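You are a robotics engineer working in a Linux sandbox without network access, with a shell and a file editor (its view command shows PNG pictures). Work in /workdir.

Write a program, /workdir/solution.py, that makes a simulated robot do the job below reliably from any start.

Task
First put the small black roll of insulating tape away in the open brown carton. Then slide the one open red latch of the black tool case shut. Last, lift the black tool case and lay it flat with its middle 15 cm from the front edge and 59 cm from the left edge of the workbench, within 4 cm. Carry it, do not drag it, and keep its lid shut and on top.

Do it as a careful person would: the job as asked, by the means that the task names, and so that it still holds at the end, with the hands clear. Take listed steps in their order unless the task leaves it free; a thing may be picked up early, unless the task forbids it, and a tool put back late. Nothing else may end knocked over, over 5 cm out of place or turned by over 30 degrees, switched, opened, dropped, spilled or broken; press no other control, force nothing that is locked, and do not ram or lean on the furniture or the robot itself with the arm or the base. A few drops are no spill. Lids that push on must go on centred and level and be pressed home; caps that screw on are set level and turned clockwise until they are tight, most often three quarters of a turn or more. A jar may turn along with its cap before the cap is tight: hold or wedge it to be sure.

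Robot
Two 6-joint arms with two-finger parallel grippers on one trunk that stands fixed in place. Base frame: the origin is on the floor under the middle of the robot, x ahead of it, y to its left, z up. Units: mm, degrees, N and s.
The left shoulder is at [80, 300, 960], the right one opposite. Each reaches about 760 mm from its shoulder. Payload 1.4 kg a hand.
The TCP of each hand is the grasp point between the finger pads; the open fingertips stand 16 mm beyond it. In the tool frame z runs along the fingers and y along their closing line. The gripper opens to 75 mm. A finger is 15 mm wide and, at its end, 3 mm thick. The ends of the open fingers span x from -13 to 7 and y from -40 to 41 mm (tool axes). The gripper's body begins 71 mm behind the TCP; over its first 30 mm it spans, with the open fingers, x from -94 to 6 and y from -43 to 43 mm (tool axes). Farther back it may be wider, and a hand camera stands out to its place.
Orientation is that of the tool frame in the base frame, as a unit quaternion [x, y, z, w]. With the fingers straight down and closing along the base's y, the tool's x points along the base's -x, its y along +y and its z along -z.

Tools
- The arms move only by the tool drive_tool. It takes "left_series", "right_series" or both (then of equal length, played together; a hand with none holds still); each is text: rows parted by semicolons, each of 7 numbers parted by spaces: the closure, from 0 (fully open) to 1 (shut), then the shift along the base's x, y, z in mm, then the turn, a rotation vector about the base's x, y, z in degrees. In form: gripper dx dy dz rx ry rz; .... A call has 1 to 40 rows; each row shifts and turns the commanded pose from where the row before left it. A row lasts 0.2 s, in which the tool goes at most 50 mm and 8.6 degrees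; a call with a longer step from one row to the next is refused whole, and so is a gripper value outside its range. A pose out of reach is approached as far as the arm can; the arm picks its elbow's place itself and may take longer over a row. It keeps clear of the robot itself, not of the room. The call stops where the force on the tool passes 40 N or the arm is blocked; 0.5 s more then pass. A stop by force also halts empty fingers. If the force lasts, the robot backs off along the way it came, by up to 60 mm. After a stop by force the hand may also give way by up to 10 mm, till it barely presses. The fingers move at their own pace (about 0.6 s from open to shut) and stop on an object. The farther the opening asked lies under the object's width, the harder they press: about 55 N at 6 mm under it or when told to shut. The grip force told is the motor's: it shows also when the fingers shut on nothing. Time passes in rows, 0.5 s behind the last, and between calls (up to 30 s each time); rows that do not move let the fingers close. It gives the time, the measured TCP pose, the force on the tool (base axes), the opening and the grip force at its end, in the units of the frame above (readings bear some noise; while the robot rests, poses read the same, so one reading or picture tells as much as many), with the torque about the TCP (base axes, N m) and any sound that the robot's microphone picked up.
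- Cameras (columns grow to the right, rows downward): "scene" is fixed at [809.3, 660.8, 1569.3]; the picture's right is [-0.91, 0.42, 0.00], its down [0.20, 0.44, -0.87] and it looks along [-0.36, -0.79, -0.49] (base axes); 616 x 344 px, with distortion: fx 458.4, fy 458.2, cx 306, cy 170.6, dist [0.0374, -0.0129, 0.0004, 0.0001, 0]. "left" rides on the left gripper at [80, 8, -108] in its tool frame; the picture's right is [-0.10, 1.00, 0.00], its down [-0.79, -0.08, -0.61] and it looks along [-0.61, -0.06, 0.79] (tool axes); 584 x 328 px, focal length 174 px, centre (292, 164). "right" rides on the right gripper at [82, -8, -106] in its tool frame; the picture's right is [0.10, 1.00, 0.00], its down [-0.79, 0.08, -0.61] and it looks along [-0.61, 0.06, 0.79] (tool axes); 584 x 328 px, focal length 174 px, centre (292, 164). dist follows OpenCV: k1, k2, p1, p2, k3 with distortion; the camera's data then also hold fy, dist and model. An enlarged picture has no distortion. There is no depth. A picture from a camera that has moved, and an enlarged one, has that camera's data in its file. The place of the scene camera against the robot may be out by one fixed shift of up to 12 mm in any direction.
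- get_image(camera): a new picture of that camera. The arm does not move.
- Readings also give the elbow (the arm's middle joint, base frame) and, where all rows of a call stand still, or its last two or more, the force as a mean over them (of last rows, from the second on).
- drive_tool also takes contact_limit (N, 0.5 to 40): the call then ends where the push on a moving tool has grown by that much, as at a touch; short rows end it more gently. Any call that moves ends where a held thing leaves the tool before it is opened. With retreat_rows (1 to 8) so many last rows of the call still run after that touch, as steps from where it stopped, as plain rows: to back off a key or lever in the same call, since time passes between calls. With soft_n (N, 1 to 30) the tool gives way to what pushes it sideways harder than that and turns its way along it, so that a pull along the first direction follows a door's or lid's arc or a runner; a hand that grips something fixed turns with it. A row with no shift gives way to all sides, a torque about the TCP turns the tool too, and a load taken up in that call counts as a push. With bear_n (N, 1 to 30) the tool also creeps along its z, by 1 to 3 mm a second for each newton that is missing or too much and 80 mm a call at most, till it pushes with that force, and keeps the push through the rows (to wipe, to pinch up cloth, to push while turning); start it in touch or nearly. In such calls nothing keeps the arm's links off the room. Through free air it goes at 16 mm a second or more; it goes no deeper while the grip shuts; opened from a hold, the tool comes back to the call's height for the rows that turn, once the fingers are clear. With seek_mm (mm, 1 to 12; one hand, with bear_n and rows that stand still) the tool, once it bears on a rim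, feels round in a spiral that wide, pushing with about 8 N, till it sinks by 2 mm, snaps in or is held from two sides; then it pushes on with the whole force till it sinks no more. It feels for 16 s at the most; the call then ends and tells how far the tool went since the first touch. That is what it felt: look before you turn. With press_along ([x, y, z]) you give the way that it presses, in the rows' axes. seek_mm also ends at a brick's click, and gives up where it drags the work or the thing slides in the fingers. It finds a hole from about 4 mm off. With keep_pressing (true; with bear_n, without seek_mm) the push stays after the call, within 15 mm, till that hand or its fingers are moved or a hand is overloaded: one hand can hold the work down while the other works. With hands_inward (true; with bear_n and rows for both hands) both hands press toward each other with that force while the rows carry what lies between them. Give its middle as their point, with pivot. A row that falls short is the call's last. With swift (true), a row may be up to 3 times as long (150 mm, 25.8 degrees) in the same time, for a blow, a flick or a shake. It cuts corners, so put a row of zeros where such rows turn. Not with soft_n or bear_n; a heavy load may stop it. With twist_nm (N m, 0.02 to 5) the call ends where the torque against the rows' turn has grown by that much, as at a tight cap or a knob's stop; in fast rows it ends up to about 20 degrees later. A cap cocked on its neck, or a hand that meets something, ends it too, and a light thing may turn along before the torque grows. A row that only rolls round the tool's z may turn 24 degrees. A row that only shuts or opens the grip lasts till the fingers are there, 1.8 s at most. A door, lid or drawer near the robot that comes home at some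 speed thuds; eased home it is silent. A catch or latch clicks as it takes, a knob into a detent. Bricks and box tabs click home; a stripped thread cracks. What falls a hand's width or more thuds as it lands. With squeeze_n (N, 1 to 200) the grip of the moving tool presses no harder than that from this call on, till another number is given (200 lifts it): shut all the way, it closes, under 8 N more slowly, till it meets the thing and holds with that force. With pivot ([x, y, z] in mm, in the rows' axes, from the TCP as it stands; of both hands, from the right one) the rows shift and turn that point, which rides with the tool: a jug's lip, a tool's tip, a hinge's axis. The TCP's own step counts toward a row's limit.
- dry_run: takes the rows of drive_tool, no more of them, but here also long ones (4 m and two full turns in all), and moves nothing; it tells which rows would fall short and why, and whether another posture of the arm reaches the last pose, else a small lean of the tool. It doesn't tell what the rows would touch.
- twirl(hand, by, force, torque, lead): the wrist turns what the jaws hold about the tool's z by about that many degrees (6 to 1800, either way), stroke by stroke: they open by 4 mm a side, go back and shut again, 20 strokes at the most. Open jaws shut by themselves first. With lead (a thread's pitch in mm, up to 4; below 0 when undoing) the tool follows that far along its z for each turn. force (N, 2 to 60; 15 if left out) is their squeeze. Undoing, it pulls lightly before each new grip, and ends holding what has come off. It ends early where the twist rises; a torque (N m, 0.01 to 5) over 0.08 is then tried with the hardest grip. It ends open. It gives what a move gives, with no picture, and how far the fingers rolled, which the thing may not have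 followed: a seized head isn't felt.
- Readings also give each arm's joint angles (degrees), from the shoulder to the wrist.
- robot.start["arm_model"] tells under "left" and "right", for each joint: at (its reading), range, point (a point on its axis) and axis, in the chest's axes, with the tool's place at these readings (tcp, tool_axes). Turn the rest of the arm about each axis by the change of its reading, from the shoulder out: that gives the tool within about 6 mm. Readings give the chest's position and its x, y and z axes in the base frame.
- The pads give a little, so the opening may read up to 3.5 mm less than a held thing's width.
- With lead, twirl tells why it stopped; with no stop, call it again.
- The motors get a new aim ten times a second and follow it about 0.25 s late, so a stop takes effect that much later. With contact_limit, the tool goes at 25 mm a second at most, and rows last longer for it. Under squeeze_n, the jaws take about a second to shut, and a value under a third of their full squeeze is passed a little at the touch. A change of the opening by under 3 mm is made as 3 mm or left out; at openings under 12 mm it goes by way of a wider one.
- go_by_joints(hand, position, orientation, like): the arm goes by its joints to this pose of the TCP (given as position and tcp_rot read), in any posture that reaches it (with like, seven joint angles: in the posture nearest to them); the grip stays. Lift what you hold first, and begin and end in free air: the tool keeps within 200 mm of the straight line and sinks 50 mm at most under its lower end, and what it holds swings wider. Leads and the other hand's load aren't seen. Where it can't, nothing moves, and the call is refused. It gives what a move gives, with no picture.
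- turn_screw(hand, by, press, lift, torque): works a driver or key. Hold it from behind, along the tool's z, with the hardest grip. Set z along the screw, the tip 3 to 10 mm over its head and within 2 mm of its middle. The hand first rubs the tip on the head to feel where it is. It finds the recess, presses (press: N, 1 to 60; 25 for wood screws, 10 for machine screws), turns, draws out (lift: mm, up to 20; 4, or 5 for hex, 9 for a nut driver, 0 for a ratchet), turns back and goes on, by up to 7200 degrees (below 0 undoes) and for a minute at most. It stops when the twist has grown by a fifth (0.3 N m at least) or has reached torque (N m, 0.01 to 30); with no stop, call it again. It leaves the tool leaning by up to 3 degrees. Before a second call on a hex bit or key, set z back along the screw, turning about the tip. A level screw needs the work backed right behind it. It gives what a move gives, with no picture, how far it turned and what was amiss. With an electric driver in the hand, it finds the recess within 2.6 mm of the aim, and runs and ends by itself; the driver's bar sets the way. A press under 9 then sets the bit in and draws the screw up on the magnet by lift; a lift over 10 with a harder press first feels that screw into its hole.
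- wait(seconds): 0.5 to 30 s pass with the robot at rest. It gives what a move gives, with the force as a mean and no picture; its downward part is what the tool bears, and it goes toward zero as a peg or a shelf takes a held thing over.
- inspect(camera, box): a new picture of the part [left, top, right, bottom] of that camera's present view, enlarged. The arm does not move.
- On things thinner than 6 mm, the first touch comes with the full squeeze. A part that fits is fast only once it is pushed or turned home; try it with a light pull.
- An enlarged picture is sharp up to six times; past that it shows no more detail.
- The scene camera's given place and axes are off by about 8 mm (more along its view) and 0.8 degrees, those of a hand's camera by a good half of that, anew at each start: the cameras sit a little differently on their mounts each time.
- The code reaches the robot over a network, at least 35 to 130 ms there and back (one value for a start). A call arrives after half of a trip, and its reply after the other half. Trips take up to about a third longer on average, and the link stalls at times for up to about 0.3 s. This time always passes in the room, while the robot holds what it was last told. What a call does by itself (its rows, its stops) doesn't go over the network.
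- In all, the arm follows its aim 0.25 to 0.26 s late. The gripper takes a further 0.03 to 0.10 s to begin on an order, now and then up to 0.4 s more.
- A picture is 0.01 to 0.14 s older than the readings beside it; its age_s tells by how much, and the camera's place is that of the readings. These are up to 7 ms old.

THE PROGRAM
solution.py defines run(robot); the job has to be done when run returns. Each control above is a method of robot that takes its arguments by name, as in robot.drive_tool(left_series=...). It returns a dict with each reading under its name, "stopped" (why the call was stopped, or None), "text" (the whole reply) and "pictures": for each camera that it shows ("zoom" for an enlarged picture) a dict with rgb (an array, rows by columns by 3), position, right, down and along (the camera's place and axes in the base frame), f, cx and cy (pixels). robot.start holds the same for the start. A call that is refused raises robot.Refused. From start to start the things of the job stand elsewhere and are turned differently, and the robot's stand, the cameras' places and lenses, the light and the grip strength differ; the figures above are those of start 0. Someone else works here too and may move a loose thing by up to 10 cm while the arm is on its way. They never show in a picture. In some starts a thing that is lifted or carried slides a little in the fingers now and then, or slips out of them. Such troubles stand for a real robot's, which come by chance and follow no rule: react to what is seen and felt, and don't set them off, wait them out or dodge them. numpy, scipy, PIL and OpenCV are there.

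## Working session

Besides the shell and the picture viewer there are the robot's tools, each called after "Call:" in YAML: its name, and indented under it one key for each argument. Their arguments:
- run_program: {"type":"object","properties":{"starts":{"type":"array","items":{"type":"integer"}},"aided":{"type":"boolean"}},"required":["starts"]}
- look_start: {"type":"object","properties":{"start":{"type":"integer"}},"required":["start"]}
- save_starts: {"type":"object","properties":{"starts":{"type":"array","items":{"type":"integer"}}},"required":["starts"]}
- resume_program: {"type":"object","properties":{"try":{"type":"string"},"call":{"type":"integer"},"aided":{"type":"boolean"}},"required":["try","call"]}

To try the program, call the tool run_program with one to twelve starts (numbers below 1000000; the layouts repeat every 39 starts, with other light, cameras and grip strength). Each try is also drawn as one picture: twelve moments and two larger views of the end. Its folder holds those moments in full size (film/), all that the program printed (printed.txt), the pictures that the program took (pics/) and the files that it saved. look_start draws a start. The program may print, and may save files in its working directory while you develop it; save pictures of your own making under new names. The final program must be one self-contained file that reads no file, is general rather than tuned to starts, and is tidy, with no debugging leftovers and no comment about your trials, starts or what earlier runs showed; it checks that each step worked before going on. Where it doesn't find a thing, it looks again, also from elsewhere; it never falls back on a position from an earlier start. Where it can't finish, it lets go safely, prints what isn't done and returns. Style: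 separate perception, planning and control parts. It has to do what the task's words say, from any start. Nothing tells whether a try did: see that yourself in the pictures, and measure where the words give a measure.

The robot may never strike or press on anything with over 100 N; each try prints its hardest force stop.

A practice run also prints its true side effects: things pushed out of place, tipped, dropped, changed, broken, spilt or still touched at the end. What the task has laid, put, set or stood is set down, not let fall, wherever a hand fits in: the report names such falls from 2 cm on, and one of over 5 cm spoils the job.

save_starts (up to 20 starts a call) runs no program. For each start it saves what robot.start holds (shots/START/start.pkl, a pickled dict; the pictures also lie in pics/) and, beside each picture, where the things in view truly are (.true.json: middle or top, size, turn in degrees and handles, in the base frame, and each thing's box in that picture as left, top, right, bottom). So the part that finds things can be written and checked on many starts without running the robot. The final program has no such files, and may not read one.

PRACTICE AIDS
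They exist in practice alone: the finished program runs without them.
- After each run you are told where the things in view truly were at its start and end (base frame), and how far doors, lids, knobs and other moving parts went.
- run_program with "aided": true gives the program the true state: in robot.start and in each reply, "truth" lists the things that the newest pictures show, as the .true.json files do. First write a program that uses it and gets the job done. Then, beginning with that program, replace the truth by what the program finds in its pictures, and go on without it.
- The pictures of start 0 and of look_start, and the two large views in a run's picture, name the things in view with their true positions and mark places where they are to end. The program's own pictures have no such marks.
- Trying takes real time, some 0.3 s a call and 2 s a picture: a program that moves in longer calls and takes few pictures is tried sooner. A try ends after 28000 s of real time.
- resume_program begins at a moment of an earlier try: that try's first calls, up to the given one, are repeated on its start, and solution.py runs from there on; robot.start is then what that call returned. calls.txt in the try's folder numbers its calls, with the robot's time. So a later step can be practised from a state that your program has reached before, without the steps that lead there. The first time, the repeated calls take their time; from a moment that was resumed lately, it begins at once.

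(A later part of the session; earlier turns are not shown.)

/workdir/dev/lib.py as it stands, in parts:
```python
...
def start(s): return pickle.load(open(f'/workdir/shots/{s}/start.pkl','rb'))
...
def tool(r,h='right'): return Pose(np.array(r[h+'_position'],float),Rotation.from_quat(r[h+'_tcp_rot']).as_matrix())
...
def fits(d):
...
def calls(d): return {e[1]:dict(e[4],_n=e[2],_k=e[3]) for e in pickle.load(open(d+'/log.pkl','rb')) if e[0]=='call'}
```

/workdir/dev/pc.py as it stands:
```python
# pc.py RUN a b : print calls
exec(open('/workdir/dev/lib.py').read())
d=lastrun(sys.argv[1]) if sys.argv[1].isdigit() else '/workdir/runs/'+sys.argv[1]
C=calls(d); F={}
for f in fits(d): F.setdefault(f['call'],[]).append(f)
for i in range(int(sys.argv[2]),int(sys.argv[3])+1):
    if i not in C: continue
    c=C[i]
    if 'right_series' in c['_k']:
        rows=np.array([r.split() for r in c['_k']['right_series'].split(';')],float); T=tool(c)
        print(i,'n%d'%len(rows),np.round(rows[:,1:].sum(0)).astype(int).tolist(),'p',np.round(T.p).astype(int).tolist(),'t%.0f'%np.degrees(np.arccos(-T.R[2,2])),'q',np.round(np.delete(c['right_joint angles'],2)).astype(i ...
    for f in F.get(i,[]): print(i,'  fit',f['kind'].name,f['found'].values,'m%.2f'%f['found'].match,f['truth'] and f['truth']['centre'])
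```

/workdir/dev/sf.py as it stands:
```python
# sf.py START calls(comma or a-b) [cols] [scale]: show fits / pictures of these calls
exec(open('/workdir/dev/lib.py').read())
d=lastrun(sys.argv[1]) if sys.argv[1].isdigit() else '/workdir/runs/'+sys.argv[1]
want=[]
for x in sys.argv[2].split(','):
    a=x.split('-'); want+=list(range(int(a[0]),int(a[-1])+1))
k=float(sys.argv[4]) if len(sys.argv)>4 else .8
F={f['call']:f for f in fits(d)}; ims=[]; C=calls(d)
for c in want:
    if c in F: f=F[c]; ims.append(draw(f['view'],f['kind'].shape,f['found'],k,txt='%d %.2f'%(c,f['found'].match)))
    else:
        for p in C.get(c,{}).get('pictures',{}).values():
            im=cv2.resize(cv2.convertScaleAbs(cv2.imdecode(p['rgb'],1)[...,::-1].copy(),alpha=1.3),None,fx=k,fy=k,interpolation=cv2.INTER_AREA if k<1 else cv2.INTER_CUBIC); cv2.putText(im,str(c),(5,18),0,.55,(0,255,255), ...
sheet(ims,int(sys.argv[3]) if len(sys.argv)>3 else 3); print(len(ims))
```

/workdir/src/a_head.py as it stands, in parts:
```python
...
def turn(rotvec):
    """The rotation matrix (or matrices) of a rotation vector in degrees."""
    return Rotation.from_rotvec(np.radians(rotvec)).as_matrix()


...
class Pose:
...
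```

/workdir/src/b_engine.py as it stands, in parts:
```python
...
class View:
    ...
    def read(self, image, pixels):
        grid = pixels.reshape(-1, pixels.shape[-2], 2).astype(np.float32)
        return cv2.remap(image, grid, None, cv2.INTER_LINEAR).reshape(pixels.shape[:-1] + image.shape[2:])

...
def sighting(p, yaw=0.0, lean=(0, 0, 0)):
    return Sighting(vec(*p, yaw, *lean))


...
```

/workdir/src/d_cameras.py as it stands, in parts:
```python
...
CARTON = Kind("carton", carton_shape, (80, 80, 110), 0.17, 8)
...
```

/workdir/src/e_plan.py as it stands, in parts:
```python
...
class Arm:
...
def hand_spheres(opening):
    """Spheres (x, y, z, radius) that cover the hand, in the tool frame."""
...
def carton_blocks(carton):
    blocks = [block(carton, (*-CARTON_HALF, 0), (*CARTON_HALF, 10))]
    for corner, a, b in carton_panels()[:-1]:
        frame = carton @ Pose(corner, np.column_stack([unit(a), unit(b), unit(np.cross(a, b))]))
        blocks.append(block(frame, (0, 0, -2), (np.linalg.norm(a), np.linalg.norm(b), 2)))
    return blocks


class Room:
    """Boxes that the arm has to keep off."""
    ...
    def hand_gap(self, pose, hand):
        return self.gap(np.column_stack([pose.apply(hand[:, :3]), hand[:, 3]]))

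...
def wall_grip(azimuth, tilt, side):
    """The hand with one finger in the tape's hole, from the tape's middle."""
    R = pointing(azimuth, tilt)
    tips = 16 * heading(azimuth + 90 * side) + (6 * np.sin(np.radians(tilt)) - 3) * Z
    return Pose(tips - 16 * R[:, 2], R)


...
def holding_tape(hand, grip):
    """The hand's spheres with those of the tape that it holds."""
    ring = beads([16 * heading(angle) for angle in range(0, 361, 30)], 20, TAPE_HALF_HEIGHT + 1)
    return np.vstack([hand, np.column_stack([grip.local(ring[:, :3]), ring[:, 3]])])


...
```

Call:
run_program:
  starts: [37,21,7,12]
  aided: true

```text
start 37: the program ran to its end; ended at 207 s after 126 calls; force stops 0; side effects: none; picture: runs/032_start37/film.png
truly, at the start (base frame, mm): insulating tape roll middle [670.0, -420.0, 984.0], turned -90.0 degrees; small carton middle [432.0, -164.0, 934.0], turned 175.0 degrees; left case latch middle [561.0, -258.0, 938.0], slid to 26.0 (shut 0.0, open 26.0); tool case middle [663.0, -385.0, 919.0], turned -90.0 degrees; workbench top top [680.0, -660.0, 900.0], turned -90.0 degrees; back carton flap middle [426.0, -228.0, 1001.0], turned to -0.0 degrees (shut -100.0, open 104.0); brass spacer middle [434.0, -164.0, 914.0], turned -165.0 degrees; side carton flap middle [385.0, -160.0, 986.0], turned to 0.0 degrees (shut -130.0, open 80.0); brass spacer middle [413.0, -142.0, 914.0], turned -145.0 degrees; brass spacer middle [459.0, -146.0, 914.0], turned 175.0 degrees; cable scrap middle [622.0, 471.0, 904.0], turned -50.0 degrees; right case latch middle [548.0, -489.0, 938.0], slid to 0.0 (shut 0.0, open 26.0); cable scrap middle [683.0, 490.0, 904.0], turned -90.0 degrees; tool case lid middle [665.0,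 -385.0, 962.0], turned to -0.0 degrees (shut 0.0, open 175.0); wired control panel middle [696.0, -83.0, 922.0], turned -90.0 degrees; flux pen middle [641.0, -601.0, 910.0], turned 138.0 degrees
truly, at the end (base frame, mm): insulating tape roll middle [433.0, -142.0, 932.0], turned -84.0 degrees; small carton middle [432.0, -164.0, 934.0], turned 175.0 degrees; left case latch middle [367.0, -299.0, 938.0], slid to 0.0 (shut 0.0, open 26.0); tool case middle [484.0, -401.0, 919.0], turned -89.0 degrees; workbench top top [680.0, -660.0, 900.0], turned -90.0 degrees; back carton flap middle [427.0, -226.0, 1002.0], turned to 4.2 degrees (shut -100.0, open 104.0); tool case lid middle [486.0, -401.0, 962.0], turned to -0.0 degrees (shut 0.0, open 175.0); right case latch middle [371.0, -508.0, 938.0], slid to -0.0 (shut 0.0, open 26.0); side carton flap middle [385.0, -160.0, 986.0], turned to -0.4 degrees (shut -130.0, open 80.0); brass spacer middle [434.0, -164.0, 914.0], turned -165.0 degrees; brass spacer middle [459.0, -146.0, 914.0], turned 175.0 degrees; cable scrap middle [622.0, 471.0, 904.0], turned -50.0 degrees; flux pen middle [641.0, -601.0, 910.0], turned 138.0 degrees
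truly, parts that move: left case latch slides from 0 (shut) to 26 (open) mm: 26 at the start, -0 to 26 on the way, 0 at the end; back carton flap turns from -100 (shut) to 104 (open) degrees: -0 at the start, -0 to 4.2 on the way, 4.2 at the end; side carton flap turns from -130 (shut) to 80 (open) degrees: 0 at the start, -0.4 to 0 on the way, -0.4 at the end; right case latch slides from 0 (shut) to 26 (open) mm: 0 at the start, 0 to 0 on the way, -0 at the end; tool case lid turns from 0 (shut) to 175 (open) degrees: -0 at the start, -0 to -0 on the way, -0 at the end; lamp upper arm turns from -30 (shut) to 50 (open) degrees: -0 at the start, -0 to -0 on the way, -0 at the end; lamp lower arm turns from -3 (shut) to 45 (open) degrees: -0 at the start, -0 to -0 on the way, -0 at the end; lamp swivel turns from -100 (shut) to 5 (open) degrees: -0 at the start, -0 to -0 on the way, -0 at the end
 #3 out of reach [0.6, 1.0, -1.1]
 #4 out of reach [0.0, 0.8, -1.7]
 #5 out of reach [-1.4, 1.9, -2.8]
 #6 out of reach [3.4, -1.7, 0.2]
 #75 heard click
 #96 shut 11 48 -18 h6 w20.3 659 -383 920 y-1 t1 BF 4 -1 lag-1
 #101 sag0 11 45 -14 h6 w20.3 658 -379 940 y-1 t2 BF 23 20 lag-9
 #104 sag0 12 46 -14 h6 w20.3 628 -387 942 y-1 t2 BF 25 22 lag-9
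 #107 sag0 12 46 -14 h7 w20.3 588 -389 954 y-1 t2 BF 39 32 lag-9
 #110 sag0 12 47 -14 h7 w20.3 555 -393 955 y0 t3 BF 40 33 lag-10
 #113 sag0 13 46 -14 h7 w20.3 518 -397 957 y0 t3 BF 42 34 lag-10
 #116 sag0 13 45 -14 h7 w20.3 482 -401 956 y0 t3 BF 41 33 lag-10
 #120 low 13 46 -16 h7 w20.3 485 -403 923 y0 t2 BF 10 0 lag-9
 #122 down 11 46 -18 h6 w20.3 483 -401 920 y1 t1 BF 4 -1 lag-2
Done.

start 21: the program ran to its end; ended at 416 s after 231 calls; force stops 1, the hardest at 40 N; side effects: carton side flap was changed; insulating tape roll was let fall 3 cm into its place; picture: runs/032_start21/film.png
truly, at the start (base frame, mm): insulating tape roll middle [720.0, -420.0, 984.0], turned -90.0 degrees; small carton middle [447.0, -116.0, 934.0], turned 179.0 degrees; left case latch middle [611.0, -258.0, 938.0], slid to 26.0 (shut 0.0, open 26.0); tool case middle [713.0, -385.0, 919.0], turned -90.0 degrees; workbench top top [730.0, -660.0, 900.0], turned -90.0 degrees; back carton flap middle [446.0, -180.0, 1001.0], turned to -0.0 degrees (shut -100.0, open 104.0); side carton flap middle [400.0, -115.0, 986.0], turned to 0.0 degrees (shut -130.0, open 80.0); cable scrap middle [672.0, 471.0, 904.0], turned -50.0 degrees; right case latch middle [598.0, -489.0, 938.0], slid to 0.0 (shut 0.0, open 26.0); cable scrap middle [733.0, 490.0, 904.0], turned -90.0 degrees; tool case lid middle [715.0, -385.0, 962.0], turned to -0.0 degrees (shut 0.0, open 175.0)
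truly, at the end (base frame, mm): insulating tape roll middle [441.0, -135.0, 912.0], turned -63.0 degrees; small carton middle [447.0, -113.0, 934.0], turned 178.0 degrees; left case latch middle [430.0, -302.0, 938.0], slid to 0.0 (shut 0.0, open 26.0); tool case middle [551.0, -399.0, 919.0], turned -87.0 degrees; workbench top top [730.0, -660.0, 900.0], turned -90.0 degrees; right case latch middle [442.0, -510.0, 938.0], slid to 0.0 (shut 0.0, open 26.0); tool case lid middle [553.0, -399.0, 962.0], turned to -0.0 degrees (shut 0.0, open 175.0); back carton flap middle [443.0, -199.0, 951.0], turned to -98.6 degrees (shut -100.0, open 104.0); side carton flap middle [396.0, -111.0, 986.0], turned to -11.0 degrees (shut -130.0, open 80.0); flux pen middle [691.0, -601.0, 910.0], turned 138.0 degrees
truly, parts that move: left case latch slides from 0 (shut) to 26 (open) mm: 26 at the start, -0 to 26 on the way, 0 at the end; back carton flap turns from -100 (shut) to 104 (open) degrees: -0 at the start, -98.6 to 28 on the way, -98.6 at the end; side carton flap turns from -130 (shut) to 80 (open) degrees: 0 at the start, -11 to 1.4 on the way, -11 at the end; right case latch slides from 0 (shut) to 26 (open) mm: 0 at the start, 0 to 0 on the way, 0 at the end; tool case lid turns from 0 (shut) to 175 (open) degrees: -0 at the start, -0 to -0 on the way, -0 at the end; lamp upper arm turns from -30 (shut) to 50 (open) degrees: -0 at the start, -0 to -0 on the way, -0 at the end; left battery release tab slides from 0 (shut) to 3 (open) mm: -0 at the start, -0 to -0 on the way, -0 at the end; lamp lower arm turns from -3 (shut) to 45 (open) degrees: -0 at the start, -0 to -0 on the way, -0 at the end
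 #3 out of reach [1.0, 0.8, -0.7]
 #4 out of reach [1.5, 0.7, -1.2]
 #5 out of reach [3.5, 0.2, 2.8]
 #6 out of reach [0.1, 1.2, -0.6]
 #36 stopped in row 1 (right hand): the force on the tool passed its limit  [-3.3, 0.6, -0.5]
Setback: the carton is not where it was.
Setback: something holds the hand up.
 #173 heard click
 #198 shut 13 46 -13 h12 w21.1 714 -388 923 y1 t3 BF 12 -3 lag1
 #206 sag-5 16 46 -7 h9 w20.7 697 -385 925 y1 t3 BF 9 4 lag-6
 #211 sag-5 13 43 -9 h8 w20.7 674 -390 947 y2 t2 BF 30 27 lag-8
 #214 sag-5 11 42 -9 h8 w20.7 633 -392 954 y1 t2 BF 37 33 lag-9
 #217 sag-5 12 42 -10 h9 w20.7 596 -396 955 y1 t2 BF 39 34 lag-10
 #221 sag-5 12 42 -10 h9 w20.7 553 -398 955 y2 t3 BF 40 31 lag-9
 #225 low 12 43 -12 h9 w20.7 554 -401 924 y2 t2 BF 9 1 lag-9
 #227 down 10 41 -15 h8 w20.4 551 -399 920 y3 t1 BF 4 -1 lag-1
Done.

start 7: the program ran to its end; ended at 239 s after 144 calls; force stops 0; side effects: none; picture: runs/032_start7/film.png
truly, at the start (base frame, mm): insulating tape roll middle [620.0, -470.0, 984.0], turned -90.0 degrees; small carton middle [366.0, -192.0, 934.0], turned 30.0 degrees; left case latch middle [511.0, -308.0, 938.0], slid to 26.0 (shut 0.0, open 26.0); tool case middle [613.0, -435.0, 919.0], turned -90.0 degrees; workbench top top [630.0, -710.0, 900.0], turned -90.0 degrees; right case latch middle [498.0, -539.0, 938.0], slid to 0.0 (shut 0.0, open 26.0); brass spacer middle [354.0, -222.0, 914.0], turned 30.0 degrees; brass spacer middle [364.0, -193.0, 914.0], turned 50.0 degrees; cable scrap middle [572.0, 421.0, 904.0], turned -50.0 degrees; back carton flap middle [334.0, -136.0, 1001.0], turned to -0.0 degrees (shut -100.0, open 104.0); side carton flap middle [406.0, -169.0, 986.0], turned to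 0.0 degrees (shut -130.0, open 80.0); cable scrap middle [633.0, 440.0, 904.0], turned -90.0 degrees; tool case lid middle [615.0, -435.0, 962.0], turned to -0.0 degrees (shut 0.0, open 175.0); flux pen middle [591.0, -651.0, 910.0], turned 138.0 degrees; flux pen cap middle [586.0, -683.0, 910.0], turned 99.0 degrees
truly, at the end (base frame, mm): insulating tape roll middle [367.0, -209.0, 932.0], turned -54.0 degrees; small carton middle [366.0, -192.0, 934.0], turned 30.0 degrees; left case latch middle [328.0, -346.0, 938.0], slid to 2.3 (shut 0.0, open 26.0); tool case middle [442.0, -452.0, 919.0], turned -90.0 degrees; workbench top top [630.0, -710.0, 900.0], turned -90.0 degrees; tool case lid middle [444.0, -452.0, 962.0], turned to -0.0 degrees (shut 0.0, open 175.0); right case latch middle [328.0, -556.0, 938.0], slid to 0.0 (shut 0.0, open 26.0); cable scrap middle [572.0, 421.0, 904.0], turned -50.0 degrees; side carton flap middle [406.0, -169.0, 986.0], turned to 0.0 degrees (shut -130.0, open 80.0); back carton flap middle [334.0, -136.0, 1001.0], turned to -0.0 degrees (shut -100.0, open 104.0); brass spacer middle [394.0, -199.0, 914.0], turned 70.0 degrees; flux pen middle [591.0, -651.0, 910.0], turned 138.0 degrees
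truly, parts that move: left case latch slides from 0 (shut) to 26 (open) mm: 26 at the start, 2.3 to 26 on the way, 2.3 at the end; right case latch slides from 0 (shut) to 26 (open) mm: 0 at the start, 0 to 0 on the way, 0 at the end; back carton flap turns from -100 (shut) to 104 (open) degrees: -0 at the start, -0 to -0 on the way, -0 at the end; side carton flap turns from -130 (shut) to 80 (open) degrees: 0 at the start, 0 to 0 on the way, 0 at the end; tool case lid turns from 0 (shut) to 175 (open) degrees: -0 at the start, -0 to -0 on the way, -0 at the end; lamp upper arm turns from -30 (shut) to 50 (open) degrees: -0 at the start, -0 to -0 on the way, -0 at the end; lamp lower arm turns from -3 (shut) to 45 (open) degrees: -0 at the start, -0 to -0 on the way, -0 at the end; lamp swivel turns from -100 (shut) to 5 (open) degrees: -0 at the start, -0 to -0 on the way, -0 at the end
 #3 out of reach [2.6, -2.1, -0.6]
 #4 out of reach [1.8, -2.7, 1.8]
 #5 out of reach [3.4, -1.5, 1.2]
 #6 out of reach [2.3, -3.0, 1.9]
 #113 shut 11 48 -21 h5 w20.2 609 -431 920 y-2 t1 BF 4 -2 lag-0
 #118 sag0 11 46 -18 h5 w20.2 611 -432 943 y-2 t2 BF 28 20 lag-9
 #121 sag0 12 46 -17 h4 w20.2 582 -439 946 y-2 t2 BF 31 24 lag-9
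 #124 sag0 11 46 -18 h5 w20.2 542 -439 955 y-1 t3 BF 41 32 lag-9
 #127 sag0 12 46 -18 h5 w20.2 508 -441 957 y0 t3 BF 43 32 lag-9
 #130 sag0 12 46 -18 h5 w20.2 473 -447 959 y0 t3 BF 47 34 lag-8
 #133 sag0 11 45 -19 h5 w20.2 439 -449 958 y0 t3 BF 46 33 lag-8
 #137 low 11 45 -20 h6 w20.2 440 -450 923 y1 t3 BF 12 -2 lag-8
 #139 down 10 47 -21 h5 w20.2 440 -452 923 y0 t3 BF 10 -2 lag-2
Done.

start 12: the program ran to its end; ended at 255 s after 145 calls; force stops 1, the hardest at 40 N; side effects: none; picture: runs/032_start12/film.png
truly, at the start (base frame, mm): insulating tape roll middle [670.0, -470.0, 984.0], turned -90.0 degrees; small carton middle [447.0, -114.0, 934.0], turned 64.0 degrees; left case latch middle [561.0, -308.0, 938.0], slid to 26.0 (shut 0.0, open 26.0); tool case middle [663.0, -435.0, 919.0], turned -90.0 degrees; workbench top top [680.0, -710.0, 900.0], turned -90.0 degrees; back carton flap middle [389.0, -86.0, 1001.0], turned to -0.0 degrees (shut -100.0, open 104.0); cable scrap middle [622.0, 421.0, 904.0], turned -50.0 degrees; side carton flap middle [467.0, -72.0, 986.0], turned to 0.0 degrees (shut -130.0, open 80.0); cable scrap middle [683.0, 440.0, 904.0], turned -90.0 degrees; right case latch middle [548.0, -539.0, 938.0], slid to 0.0 (shut 0.0, open 26.0); tool case lid middle [665.0, -435.0, 962.0], turned to -0.0 degrees (shut 0.0, open 175.0); wired control panel middle [696.0, -133.0, 922.0], turned -90.0 degrees
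truly, at the end (base frame, mm): insulating tape roll middle [459.0, -125.0, 932.0], turned -19.0 degrees; small carton middle [447.0, -114.0, 934.0], turned 64.0 degrees; left case latch middle [354.0, -335.0, 938.0], slid to 0.0 (shut 0.0, open 26.0); tool case middle [477.0, -429.0, 919.0], turned -85.0 degrees; workbench top top [680.0, -710.0, 900.0], turned -90.0 degrees; tool case lid middle [479.0, -429.0, 962.0], turned to -0.0 degrees (shut 0.0, open 175.0); right case latch middle [372.0, -543.0, 938.0], slid to 0.0 (shut 0.0, open 26.0); cable scrap middle [622.0, 421.0, 904.0], turned -50.0 degrees; back carton flap middle [389.0, -86.0, 1001.0], turned to -0.0 degrees (shut -100.0, open 104.0); side carton flap middle [467.0, -72.0, 986.0], turned to 0.0 degrees (shut -130.0, open 80.0); cable scrap middle [683.0, 440.0, 904.0], turned -90.0 degrees; flux pen middle [641.0, -651.0, 910.0], turned 138.0 degrees
truly, parts that move: left case latch slides from 0 (shut) to 26 (open) mm: 26 at the start, -0 to 26 on the way, 0 at the end; back carton flap turns from -100 (shut) to 104 (open) degrees: -0 at the start, -0 to -0 on the way, -0 at the end; side carton flap turns from -130 (shut) to 80 (open) degrees: 0 at the start, 0 to 0 on the way, 0 at the end; right case latch slides from 0 (shut) to 26 (open) mm: 0 at the start, 0 to 0 on the way, 0 at the end; tool case lid turns from 0 (shut) to 175 (open) degrees: -0 at the start, -0 to -0 on the way, -0 at the end; lamp upper arm turns from -30 (shut) to 50 (open) degrees: -0 at the start, -0 to -0 on the way, -0 at the end; lamp lower arm turns from -3 (shut) to 45 (open) degrees: -0 at the start, -0 to -0 on the way, -0 at the end; lamp swivel turns from -100 (shut) to 5 (open) degrees: -0 at the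 start, -0 to -0 on the way, -0 at the end
 #3 out of reach [2.2, 1.1, 0.4]
 #4 out of reach [1.3, 0.5, -1.0]
 #5 out of reach [3.2, 0.5, 1.0]
 #6 out of reach [-1.7, 1.0, -2.6]
 #35 stopped in row 6 (right hand): the force on the tool passed its limit  [0.2, -0.3, 0.1]
 #95 heard click
 #115 shut 13 44 -17 h7 w20.2 662 -435 923 y-1 t2 BF 9 -1 lag1
 #120 sag0 14 41 -14 h7 w20.2 661 -432 942 y0 t2 BF 29 19 lag-8
 #123 sag0 15 41 -11 h7 w20.2 630 -435 946 y0 t3 BF 31 22 lag-8
 #126 sag0 14 41 -13 h7 w20.2 590 -430 957 y1 t3 BF 43 33 lag-9
 #129 sag0 15 41 -12 h8 w20.2 554 -431 957 y2 t3 BF 45 32 lag-9
 #132 sag0 15 41 -13 h8 w20.2 520 -433 959 y3 t3 BF 47 33 lag-9
 #135 sag0 15 41 -13 h8 w20.2 482 -432 961 y3 t4 BF 50 35 lag-9
 #138 low 15 40 -14 h8 w20.2 480 -431 925 y4 t4 BF 14 -1 lag-8
 #140 down 12 40 -18 h7 w20.2 477 -429 921 y5 t2 BF 7 -2 lag-1
Done.
```

```bash
cd /workdir; python3 dev/pc.py 032_start21 30 125 | cut -c1-135
```

```text
30 n4 [0, 0, 0, 0, 0, 0] p [716, -423, 1002] t63 q [-11, 50, 50, 17, 89, 1] F [-3, 1, 0] w 46.9  
31 n2 [-13, 2, 27, 0, 0, 0] p [705, -421, 1008] t61 q [-11, 48, 50, 21, 89, 1] F [9, -2, 0] w 46.9  
32 n2 [-2, 1, 21, 0, -2, 0] p [702, -419, 1026] t62 q [-11, 46, 50, 21, 89, 1] F [-8, 2, -4] w 46.9  
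33 n35 [-227, 79, -75, 1, 16, 6] p [476, -341, 966] t47 q [-6, 1, 117, 14, 90, 0] F [5, -1, 1] w 46.9  
34 n1 [-1, 2, -14, 0, 1, 1] p [470, -338, 956] t46 q [-6, 1, 119, 14, 90, 0] F [-3, -1, 1] w 46.9  
35 n6 [4, -1, -51, 0, 0, -1] p [476, -339, 926] t47 q [-5, 4, 123, 5, 90, 0] F [-9, 0, 14] w 46.9  
36 n4 [0, 0, 0, 0, 0, 0] p [480, -343, 924] t48 q [-6, 5, 123, 4, 90, 0] F [-3, 1, 0] w 63.9 in row 1 (right hand): the force on the to
37 n4 [0, 0, 0, 0, 0, 0] p [480, -342, 925] t48 q [-6, 5, 123, 4, 90, 0] F [1, 0, 2] w 69.0  
38 n2 [-18, 2, 52, 0, 0, 0] p [461, -341, 968] t47 q [-6, -2, 119, 15, 90, 0] F [1, 1, -3] w 69.0  
39 n1 [1, 1, 9, 0, -1, 0] p [461, -339, 976] t47 q [-6, -2, 118, 17, 90, 0] F [-1, -1, -2] w 69.0  
40 n33 [-2, 1, 79, 3, 29, 0] p [458, -337, 1063] t19 q [-5, 25, 53, 82, 90, 0] F [-10, 0, -8] w 69.0  
41 n1 [1, -1, -8, 0, 1, 0] p [459, -337, 1057] t18 q [-5, 26, 54, 82, 90, 0] F [-5, 0, -4] w 69.0  
42   fit tape [ 480.3 -342.6  907.5   -0.     0.    -1.2   -0. ] m0.58 [474.0, -339.0, 908.0]
43 n4 [0, 0, 0, 0, 0, 0] p [459, -337, 1055] t18 q [-5, 26, 54, 82, 90, 0] F [-5, 0, -3] w 29.9  
44 n20 [-7, 14, -79, -1, -7, 0] p [453, -324, 972] t24 q [-3, 14, 91, 51, 91, 2] F [5, -2, 2] w 29.9  
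45   fit tape [ 477.3 -339.5  909.9   -0.    -0.5   -3.2   -0. ] m0.54 [474.0, -339.0, 908.0]
46 n3 [9, 2, -24, 0, -3, 0] p [462, -323, 950] t27 q [-3, 13, 98, 41, 91, 2] F [5, -2, 2] w 29.9  
47   fit tape [ 477.2 -338.9  910.6   -0.    -0.6   -3.7   -0. ] m0.53 [474.0, -339.0, 908.0]
48 n3 [11, 1, -25, 0, 0, 0] p [473, -321, 931] t29 q [-3, 15, 100, 36, 91, 3] F [1, -1, 2] w 29.9  
49 n1 [0, -1, -6, 0, 1, 0] p [472, -322, 925] t28 q [-2, 16, 100, 36, 92, 3] F [0, -1, 2] w 29.9  
50 n4 [0, 0, 0, 0, 0, 0] p [471, -322, 922] t27 q [-2, 16, 100, 36, 92, 3] F [-2, 0, 1] w 12.6  
51 n3 [-7, 1, 33, 0, 0, 0] p [463, -323, 947] t26 q [-3, 15, 97, 42, 92, 3] F [-2, 1, -2] w 12.2  
52 n1 [2, 2, 9, 0, -1, 0] p [464, -322, 956] t27 q [-2, 14, 96, 43, 92, 3] F [-3, 0, -4] w 12.2  
53 n15 [-16, 188, 77, 4, -7, 3] p [452, -135, 1064] t38 q [26, 11, 78, 55, 104, 26] F [-1, -1, 9] w 12.2  
54 n1 [-4, 1, -31, 0, 4, 0] p [453, -135, 1061] t38 q [26, 11, 79, 54, 104, 26] F [-6, -2, 14] w 12.2  
55 n1 [-6, 1, -28, -1, 4, 0] p [456, -133, 1054] t38 q [26, 12, 80, 53, 104, 26] F [-6, -2, 23] w 12.2  
56 n1 [-8, -1, -22, -1, 4, 0] p [457, -130, 1048] t37 q [26, 12, 80, 52, 103, 27] F [-7, -2, 27] w 12.9  
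57   fit carton [ 449.  -108.8  896.6   -4.     0.6   -1.1   -0.4] m0.16 [449.0, -115.0, 934.0]
57   fit carton [ 448.7 -107.5  897.7   -4.2   -0.2   -0.9   -0.5] m0.14 [449.0, -115.0, 934.0]
58   fit carton [ 454.3 -212.6  900.8    9.    -0.2   -0.     0. ] m0.19 [450.0, -115.0, 934.0]
59 n18 [18, -193, -91, -4, 14, -3] p [493, -272, 919] t22 q [2, 26, 86, 46, 86, 5] F [-4, 10, 16] w 11.2  
60 n2 [-18, -52, 38, -6, -3, -4] p [466, -356, 922] t19 q [-6, 23, 90, 48, 95, 1] F [6, 4, 6] w 11.9  
61 n2 [9, 32, 36, 3, -5, 3] p [446, -344, 939] t17 q [-4, 20, 90, 53, 96, 1] F [8, -2, 1] w 11.9  
62 n2 [29, 20, 18, 4, -8, 2] p [469, -326, 955] t23 q [-3, 19, 89, 50, 92, 2] F [6, 0, 0] w 11.9  
63 n5 [6, 2, -45, 1, -1, 0] p [478, -324, 924] t25 q [-3, 19, 96, 40, 91, 2] F [1, 0, 4] w 11.9  
64 n4 [0, 0, 0, 0, 0, 0] p [478, -324, 924] t25 q [-3, 19, 96, 40, 91, 2] F [0, -2, 2] w 34.0  
65 n2 [-11, 1, 58, 0, 0, 0] p [466, -322, 968] t24 q [-3, 17, 89, 50, 91, 2] F [6, 0, 0] w 34.0  
66 n1 [2, -1, 14, 0, -1, 0] p [467, -322, 981] t25 q [-3, 16, 87, 52, 91, 2] F [-1, 0, -3] w 34.0  
67 n24 [34, 164, 153, 44, 2, -57] p [503, -162, 1140] t30 q [10, 29, 36, 85, 85, 84] F [-8, -2, -7] w 34.0  
68   fit carton [ 440.4 -103.   906.3   -3.9   -1.2   -5.7   -0.3] m0.24 [447.0, -113.0, 934.0]
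68   fit carton [ 441.2 -100.8  906.8   -4.    -1.8   -5.5   -0.1] m0.25 [447.0, -113.0, 934.0]
69 n17 [-44, -176, -85, -38, 6, 59] p [459, -332, 1052] t17 q [-5, 27, 54, 82, 90, 1] F [-7, 1, -5] w 34.0  
70   fit tape [ 485.9 -349.1  907.1   -0.    -0.    -1.    -0. ] m0.57 [479.0, -343.0, 908.0]
71 n4 [0, 0, 0, 0, 0, 0] p [459, -332, 1052] t17 q [-5, 27, 54, 82, 90, 1] F [4, 0, 1] w 29.9  
72 n20 [-4, 2, -77, -1, -9, -1] p [456, -332, 974] t26 q [-4, 13, 92, 48, 91, 2] F [8, -1, 4] w 29.9  
73   fit tape [ 482.5 -344.3  910.2   -0.    -0.5   -3.1    0. ] m0.54 [479.0, -343.0, 908.0]
74 n3 [10, 6, -27, 0, -3, 0] p [466, -328, 952] t29 q [-4, 13, 99, 39, 92, 3] F [1, -1, 3] w 29.9  
75 n2 [-10, -4, 22, 0, 3, 1] p [455, -330, 970] t26 q [-4, 13, 94, 48, 92, 2] F [-6, 1, -4] w 29.9  
76 n25 [26, 206, 165, 44, 4, -50] p [481, -127, 1138] t30 q [15, 25, 44, 82, 84, 84] F [-7, -3, -8] w 29.9  
77   fit carton [ 445.8 -114.7  911.6   -4.2    3.3   -3.6   -0.1] m0.26 [447.0, -113.0, 934.0]
77   fit carton [ 446.9 -104.8  911.    -4.8   -0.    -3.2    0.2] m0.26 [447.0, -113.0, 934.0]
78 n17 [-19, -215, -80, -39, 4, 53] p [461, -336, 1064] t18 q [-5, 28, 49, 85, 90, 1] F [-8, 2, -5] w 29.9  
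79 n1 [1, -6, -7, 0, 0, 0] p [461, -343, 1051] t17 q [-6, 28, 52, 83, 90, 0] F [4, 1, 2] w 29.9  
80   fit tape [ 485.6 -348.9  907.6   -0.    -0.    -1.2   -0. ] m0.58 [479.0, -343.0, 908.0]
81 n4 [0, 0, 0, 0, 0, 0] p [461, -343, 1051] t17 q [-6, 28, 52, 83, 90, 0] F [3, 1, 2] w 29.9  
82 n21 [-6, 14, -75, -1, -10, -1] p [457, -332, 973] t26 q [-4, 13, 93, 48, 91, 2] F [5, -1, 0] w 29.9  
83   fit tape [ 482.8 -343.6  910.3   -0.    -0.5   -3.2    0. ] m0.54 [479.0, -343.0, 908.0]
84 n3 [10, 7, -25, 0, -2, 0] p [468, -326, 954] t29 q [-3, 13, 98, 40, 92, 3] F [2, -1, 1] w 29.9  
85 n1 [-1, 0, -6, 0, 1, 0] p [467, -325, 950] t29 q [-3, 13, 99, 39, 92, 3] F [1, -1, 1] w 29.9  
86   fit tape [ 482.2 -342.9  910.8   -0.    -0.6   -3.5   -0. ] m0.54 [479.0, -343.0, 908.0]
87 n3 [10, -2, -25, 0, 0, 0] p [478, -326, 925] t29 q [-3, 16, 100, 34, 92, 3] F [-1, -1, 3] w 29.9  
88 n4 [0, 0, 0, 0, 0, 0] p [478, -326, 924] t29 q [-3, 16, 100, 34, 92, 3] F [0, 0, 2] w 11.9  
89 n3 [-7, 1, 33, 0, 0, 0] p [467, -326, 944] t27 q [-3, 15, 98, 40, 92, 3] F [-1, -1, -3] w 11.9  
90 n1 [3, 1, 12, 0, -1, 0] p [469, -325, 956] t29 q [-3, 14, 96, 41, 92, 3] F [4, -1, 0] w 11.9  
91 n25 [-40, 204, 82, 7, -10, 10] p [431, -121, 1048] t41 q [27, 4, 92, 44, 100, 25] F [2, 0, 3] w 11.6  
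92 n1 [-2, 1, -10, 0, 1, 0] p [430, -120, 1041] t40 q [27, 4, 93, 44, 100, 25] F [-3, -2, -1] w 11.6  
93   fit carton [ 446.1 -109.3  908.    -4.7    2.2   -3.3   -0.4] m0.19 [447.0, -113.0, 934.0]
93   fit carton [ 446.5 -109.7  907.2   -4.     2.8   -3.5   -0.3] m0.18 [447.0, -113.0, 934.0]
94 n4 [3, 7, -30, -3, 3, 2] p [432, -115, 1010] t36 q [28, 8, 93, 43, 100, 24] F [-2, -3, -1] w 11.6  
95 n1 [1, 2, 0, -1, 0, 0] p [431, -112, 1008] t36 q [28, 9, 93, 44, 100, 24] F [-2, -2, -1] w 11.6  
96 n1 [2, -1, 2, 0, 0, 0] p [433, -112, 1007] t36 q [28, 9, 93, 44, 100, 24] F [-4, -2, -3] w 11.6  
97 n1 [0, -1, 4, 0, 0, 0] p [434, -113, 1010] t36 q [28, 9, 92, 44, 100, 24] F [0, 1, 0] w 11.6  
98   fit carton [ 446.7 -108.6  907.7   -4.7    1.8   -3.8   -0.4] m0.24 [447.0, -113.0, 934.0]
98   fit carton [ 446.7 -108.6  907.7   -4.6    1.8   -3.7   -0.4] m0.24 [447.0, -113.0, 934.0]
99 n3 [2, 1, -24, -2, 2, 0] p [436, -112, 991] t34 q [28, 12, 92, 44, 101, 24] F [-1, 1, 0] w 11.6  
100 n1 [0, 0, -5, 0, 0, 0] p [436, -111, 986] t33 q [28, 12, 93, 43, 101, 24] F [1, -1, 1] w 11.6  
101   fit carton [ 445.2 -107.   907.8   -4.9    1.3   -4.1   -0.6] m0.24 [447.0, -113.0, 934.0]
101   fit carton [ 445.1 -106.9  908.    -5.2    1.2   -4.2   -0.4] m0.24 [447.0, -113.0, 934.0]
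102 n3 [-1, 2, -28, -3, 3, 0] p [436, -109, 957] t30 q [29, 16, 93, 43, 102, 24] F [-5, -3, -2] w 11.6  
103 n4 [0, 0, 0, 0, 0, 0] p [436, -109, 957] t30 q [29, 16, 93, 43, 102, 24] F [-3, -2, -1] w 22.8  
104 n7 [-6, -11, 84, 8, -9, -2] p [431, -118, 1036] t39 q [28, 6, 92, 44, 101, 25] F [3, 4, 1] w 22.8  
105 n26 [53, -10, 101, 41, 23, -53] p [483, -128, 1140] t31 q [15, 25, 44, 81, 84, 85] F [3, 2, 3] w 22.8  
106   fit carton [ 454.7 -105.4  910.6   -5.1   -0.6   -1.2   -0.2] m0.19 [447.0, -113.0, 934.0]
106   fit carton [ 458.7 -103.7  909.7   -4.9   -1.1   -0.1    0.2] m0.20 [447.0, -113.0, 934.0]
107 n17 [38, -244, -20, -53, -18, 42] p [524, -369, 1113] t41 q [-8, 23, 52, 64, 90, 1] F [0, 0, 0] w 22.8  
108 n1 [-3, -3, 7, -1, -1, 1] p [519, -374, 1120] t42 q [-9, 21, 53, 63, 90, 0] F [6, 0, 4] w 22.8  
109   fit tool case [ 716.  -394.7  939.3   -1.5    0.2   -3.9   -0.7] m0.24 [713.0, -385.0, 919.0]
109   fit tool case [ 716.2 -398.9  939.1   -2.6    0.2   -3.8    0.5] m0.24 [713.0, -385.0, 919.0]
110   fit latch [ 609.3 -262.5  942.9   -1.5    0.4   -3.9   -0.6] m0.47 [611.0, -258.0, 938.0]
111   fit latch [ 593.6 -500.2  939.5   -1.5    0.1   -3.9   -0.7] m0.41 [611.0, -258.0, 938.0]
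112 n4 [0, 0, 0, 0, 0, 0] p [519, -375, 1120] t42 q [-9, 21, 53, 63, 90, 0] F [0, 0, -1] w 0.0  
113 n27 [55, 132, -130, -29, -17, 21] p [576, -245, 990] t64 q [14, 17, 106, -4, 110, -23] F [5, 1, 1] w 0.0  
114   fit latch [ 597.6 -254.2  950.6   -1.6    1.6   -3.4   -1.3] m0.46 [611.0, -258.0, 938.0]
115 n3 [-2, 4, -26, 1, 0, -1] p [572, -240, 975] t64 q [15, 17, 109, -9, 111, -22] F [-2, -2, 2] w 0.0  
116 n2 [1, -1, -12, 0, 1, 0] p [572, -240, 959] t63 q [15, 19, 109, -9, 111, -22] F [-2, -1, 0] w 0.0  
117 n1 [2, 0, 4, 0, 0, 0] p [572, -242, 960] t63 q [15, 19, 109, -9, 111, -22] F [-4, -1, -1] w 0.0  
118 n1 [1, 1, 4, 0, 0, 0] p [574, -240, 963] t63 q [15, 19, 109, -9, 111, -22] F [-3, -1, -1] w 0.0  
119   fit latch [ 597.6 -255.2  949.1   -1.7    1.7   -3.4   -1.5] m0.42 [611.0, -258.0, 938.0]
120 n2 [9, -8, -6, 0, 0, 0] p [581, -246, 958] t63 q [14, 21, 108, -9, 110, -22] F [-6, -2, 0] w 0.0  
121 n1 [3, -2, 0, 0, 0, 0] p [586, -248, 959] t63 q [14, 21, 107, -9, 110, -22] F [-6, -1, -1] w 0.0  
122 n1 [-2, 0, -2, 0, 0, 0] p [586, -248, 961] t64 q [14, 21, 107, -10, 110, -22] F [2, 2, 2] w 0.0  
123 n1 [-3, -1, -3, 0, 0, 0] p [584, -249, 954] t63 q [13, 21, 108, -10, 109, -22] F [-1, 0, -1] w 0.0  
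124 n16 [-14, -59, 7, -3, -1, -5] p [574, -290, 954] t64 q [9, 18, 113, -14, 108, -24] F [5, 4, 0] w 0.0  
125 n1 [-2, 24, -4, 3, 1, 5] p [570, -286, 953] t63 q [8, 17, 114, -13, 105, -24] F [7, 2, -1] w 0.0  
```

View /workdir/runs/032_start21/film.png

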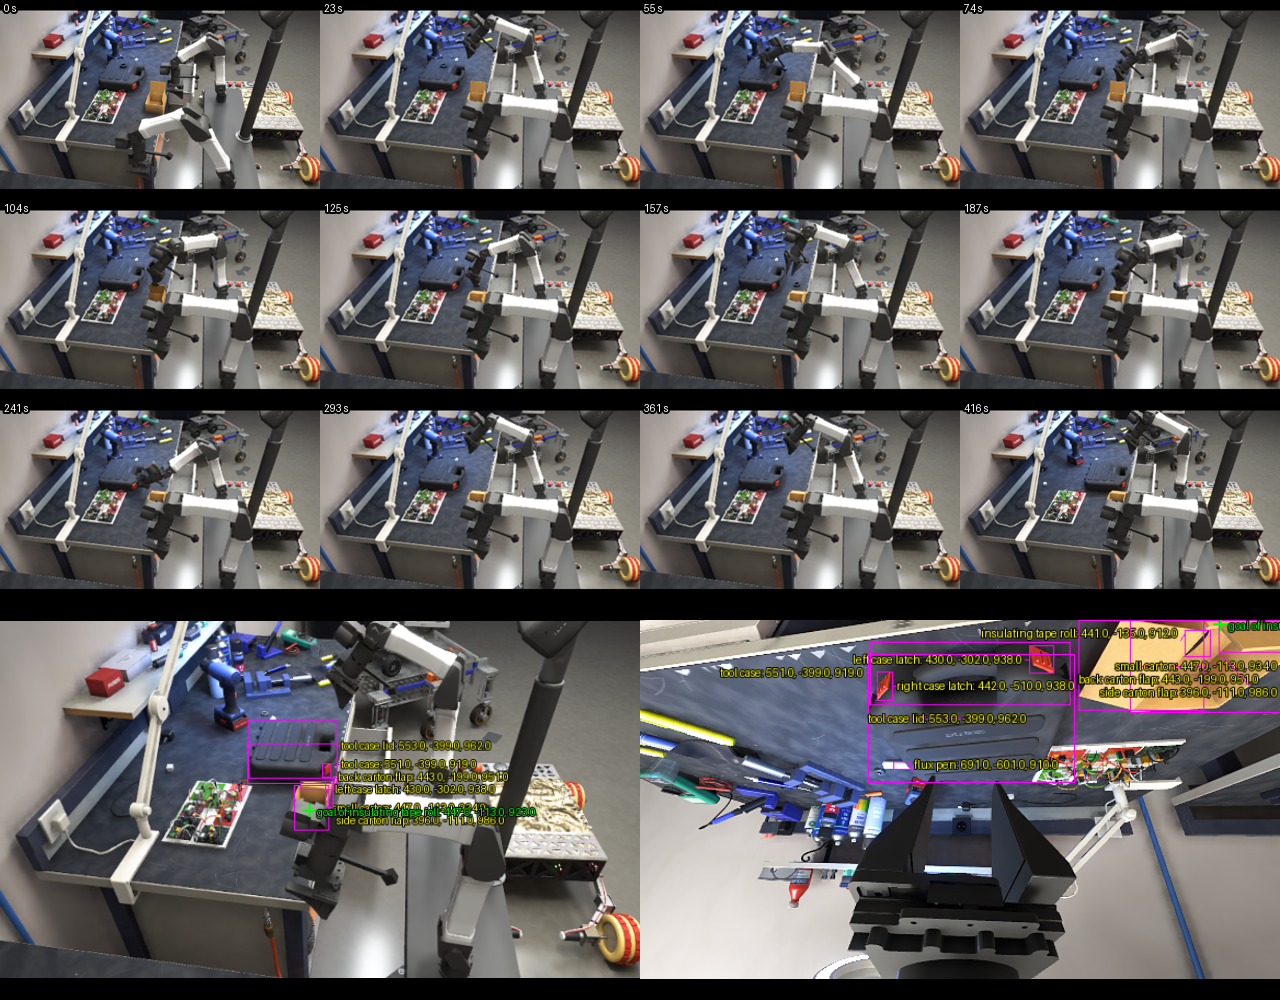

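```bash
cd /workdir; cat > dev/t35.py <<'E'
exec(open('/workdir/dev/lib.py').read())
d='/workdir/runs/032_start21'; C=calls(d); F=fits(d)
for f in F:
    if f['kind'] is CARTON and f['call']<57: print(f['call'],f['found'].values,'%.2f'%f['found'].match)
est=[f for f in F if f['kind'] is CARTON and f['call']<53][-1]['found']
arm=Arm(start(21),'right'); tr=Room(arm,carton_blocks(sighting((447,-116,900),179).pose)); es=Room(arm,carton_blocks(est.pose))
P=tool(C[52]); rows=np.array([r.split() for r in C[53]['_k']['right_series'].split(';')],float)
for side in (1,-1):
  hand=holding_tape(hand_spheres(12),wall_grip(0,28,side)); Q=P; print('side',side)
  for r in rows:
    Q=Pose(Q.p+r[1:4],turn(r[4:])@Q.R); print(np.int_(Q.p),'t%.0f'%np.degrees(np.arccos(-Q.R[2,2])),'%.0f %.0f'%(es.hand_gap(Q,hand),tr.hand_gap(Q,hand)),end=' | ')
  print()
E
python3 dev/t35.py; python3 dev/sf.py 032_start21 15,57 2 1.1
```

```text
11 [ 448.8 -219.5  902.3    6.2   -0.2   -0.1    0. ] 0.38
17 [ 454.4 -231.1  904.3    0.5    2.8   -0.6   -3.9] 0.10
17 [ 463.4 -134.3  904.8   -3.8   -1.5    0.2   -0.3] 0.20
side 1
[ 465 -309  968] t28 93 69 | [ 465 -297  981] t29 88 58 | [ 465 -286  994] t29 83 52 | [ 463 -274 1007] t30 75 49 | [ 461 -262 1021] t31 70 45 | [ 458 -251 1034] t32 68 41 | [ 454 -240 1047] t33 64 36 | [ 449 -229 1060] t33 64 29 | [ 443 -219 1072] t34 68 28 | [ 445 -205 1066] t34 56 15 | [ 447 -191 1059] t34 45 3 | [ 448 -177 1053] t34 37 -5 | [ 448 -162 1046] t34 31 -9 | [ 448 -148 1039] t34 28 -3 | [ 447 -134 1032] t34 27 8 | 
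side -1
[ 465 -309  968] t28 77 69 | [ 465 -297  981] t29 66 58 | [ 465 -286  994] t29 54 52 | [ 463 -274 1007] t30 46 49 | [ 461 -262 1021] t31 43 36 | [ 458 -251 1034] t32 40 21 | [ 454 -240 1047] t33 40 7 | [ 449 -229 1060] t33 45 5 | [ 443 -219 1072] t34 55 15 | [ 445 -205 1066] t34 47 8 | [ 447 -191 1059] t34 41 2 | [ 448 -177 1053] t34 36 3 | [ 448 -162 1046] t34 32 14 | [ 448 -148 1039] t34 29 26 | [ 447 -134 1032] t34 25 31 | 
1
```

```bash
cd /workdir; python3 dev/sf.py 032_start21 11,17 2 1.1
```

```text
2
```

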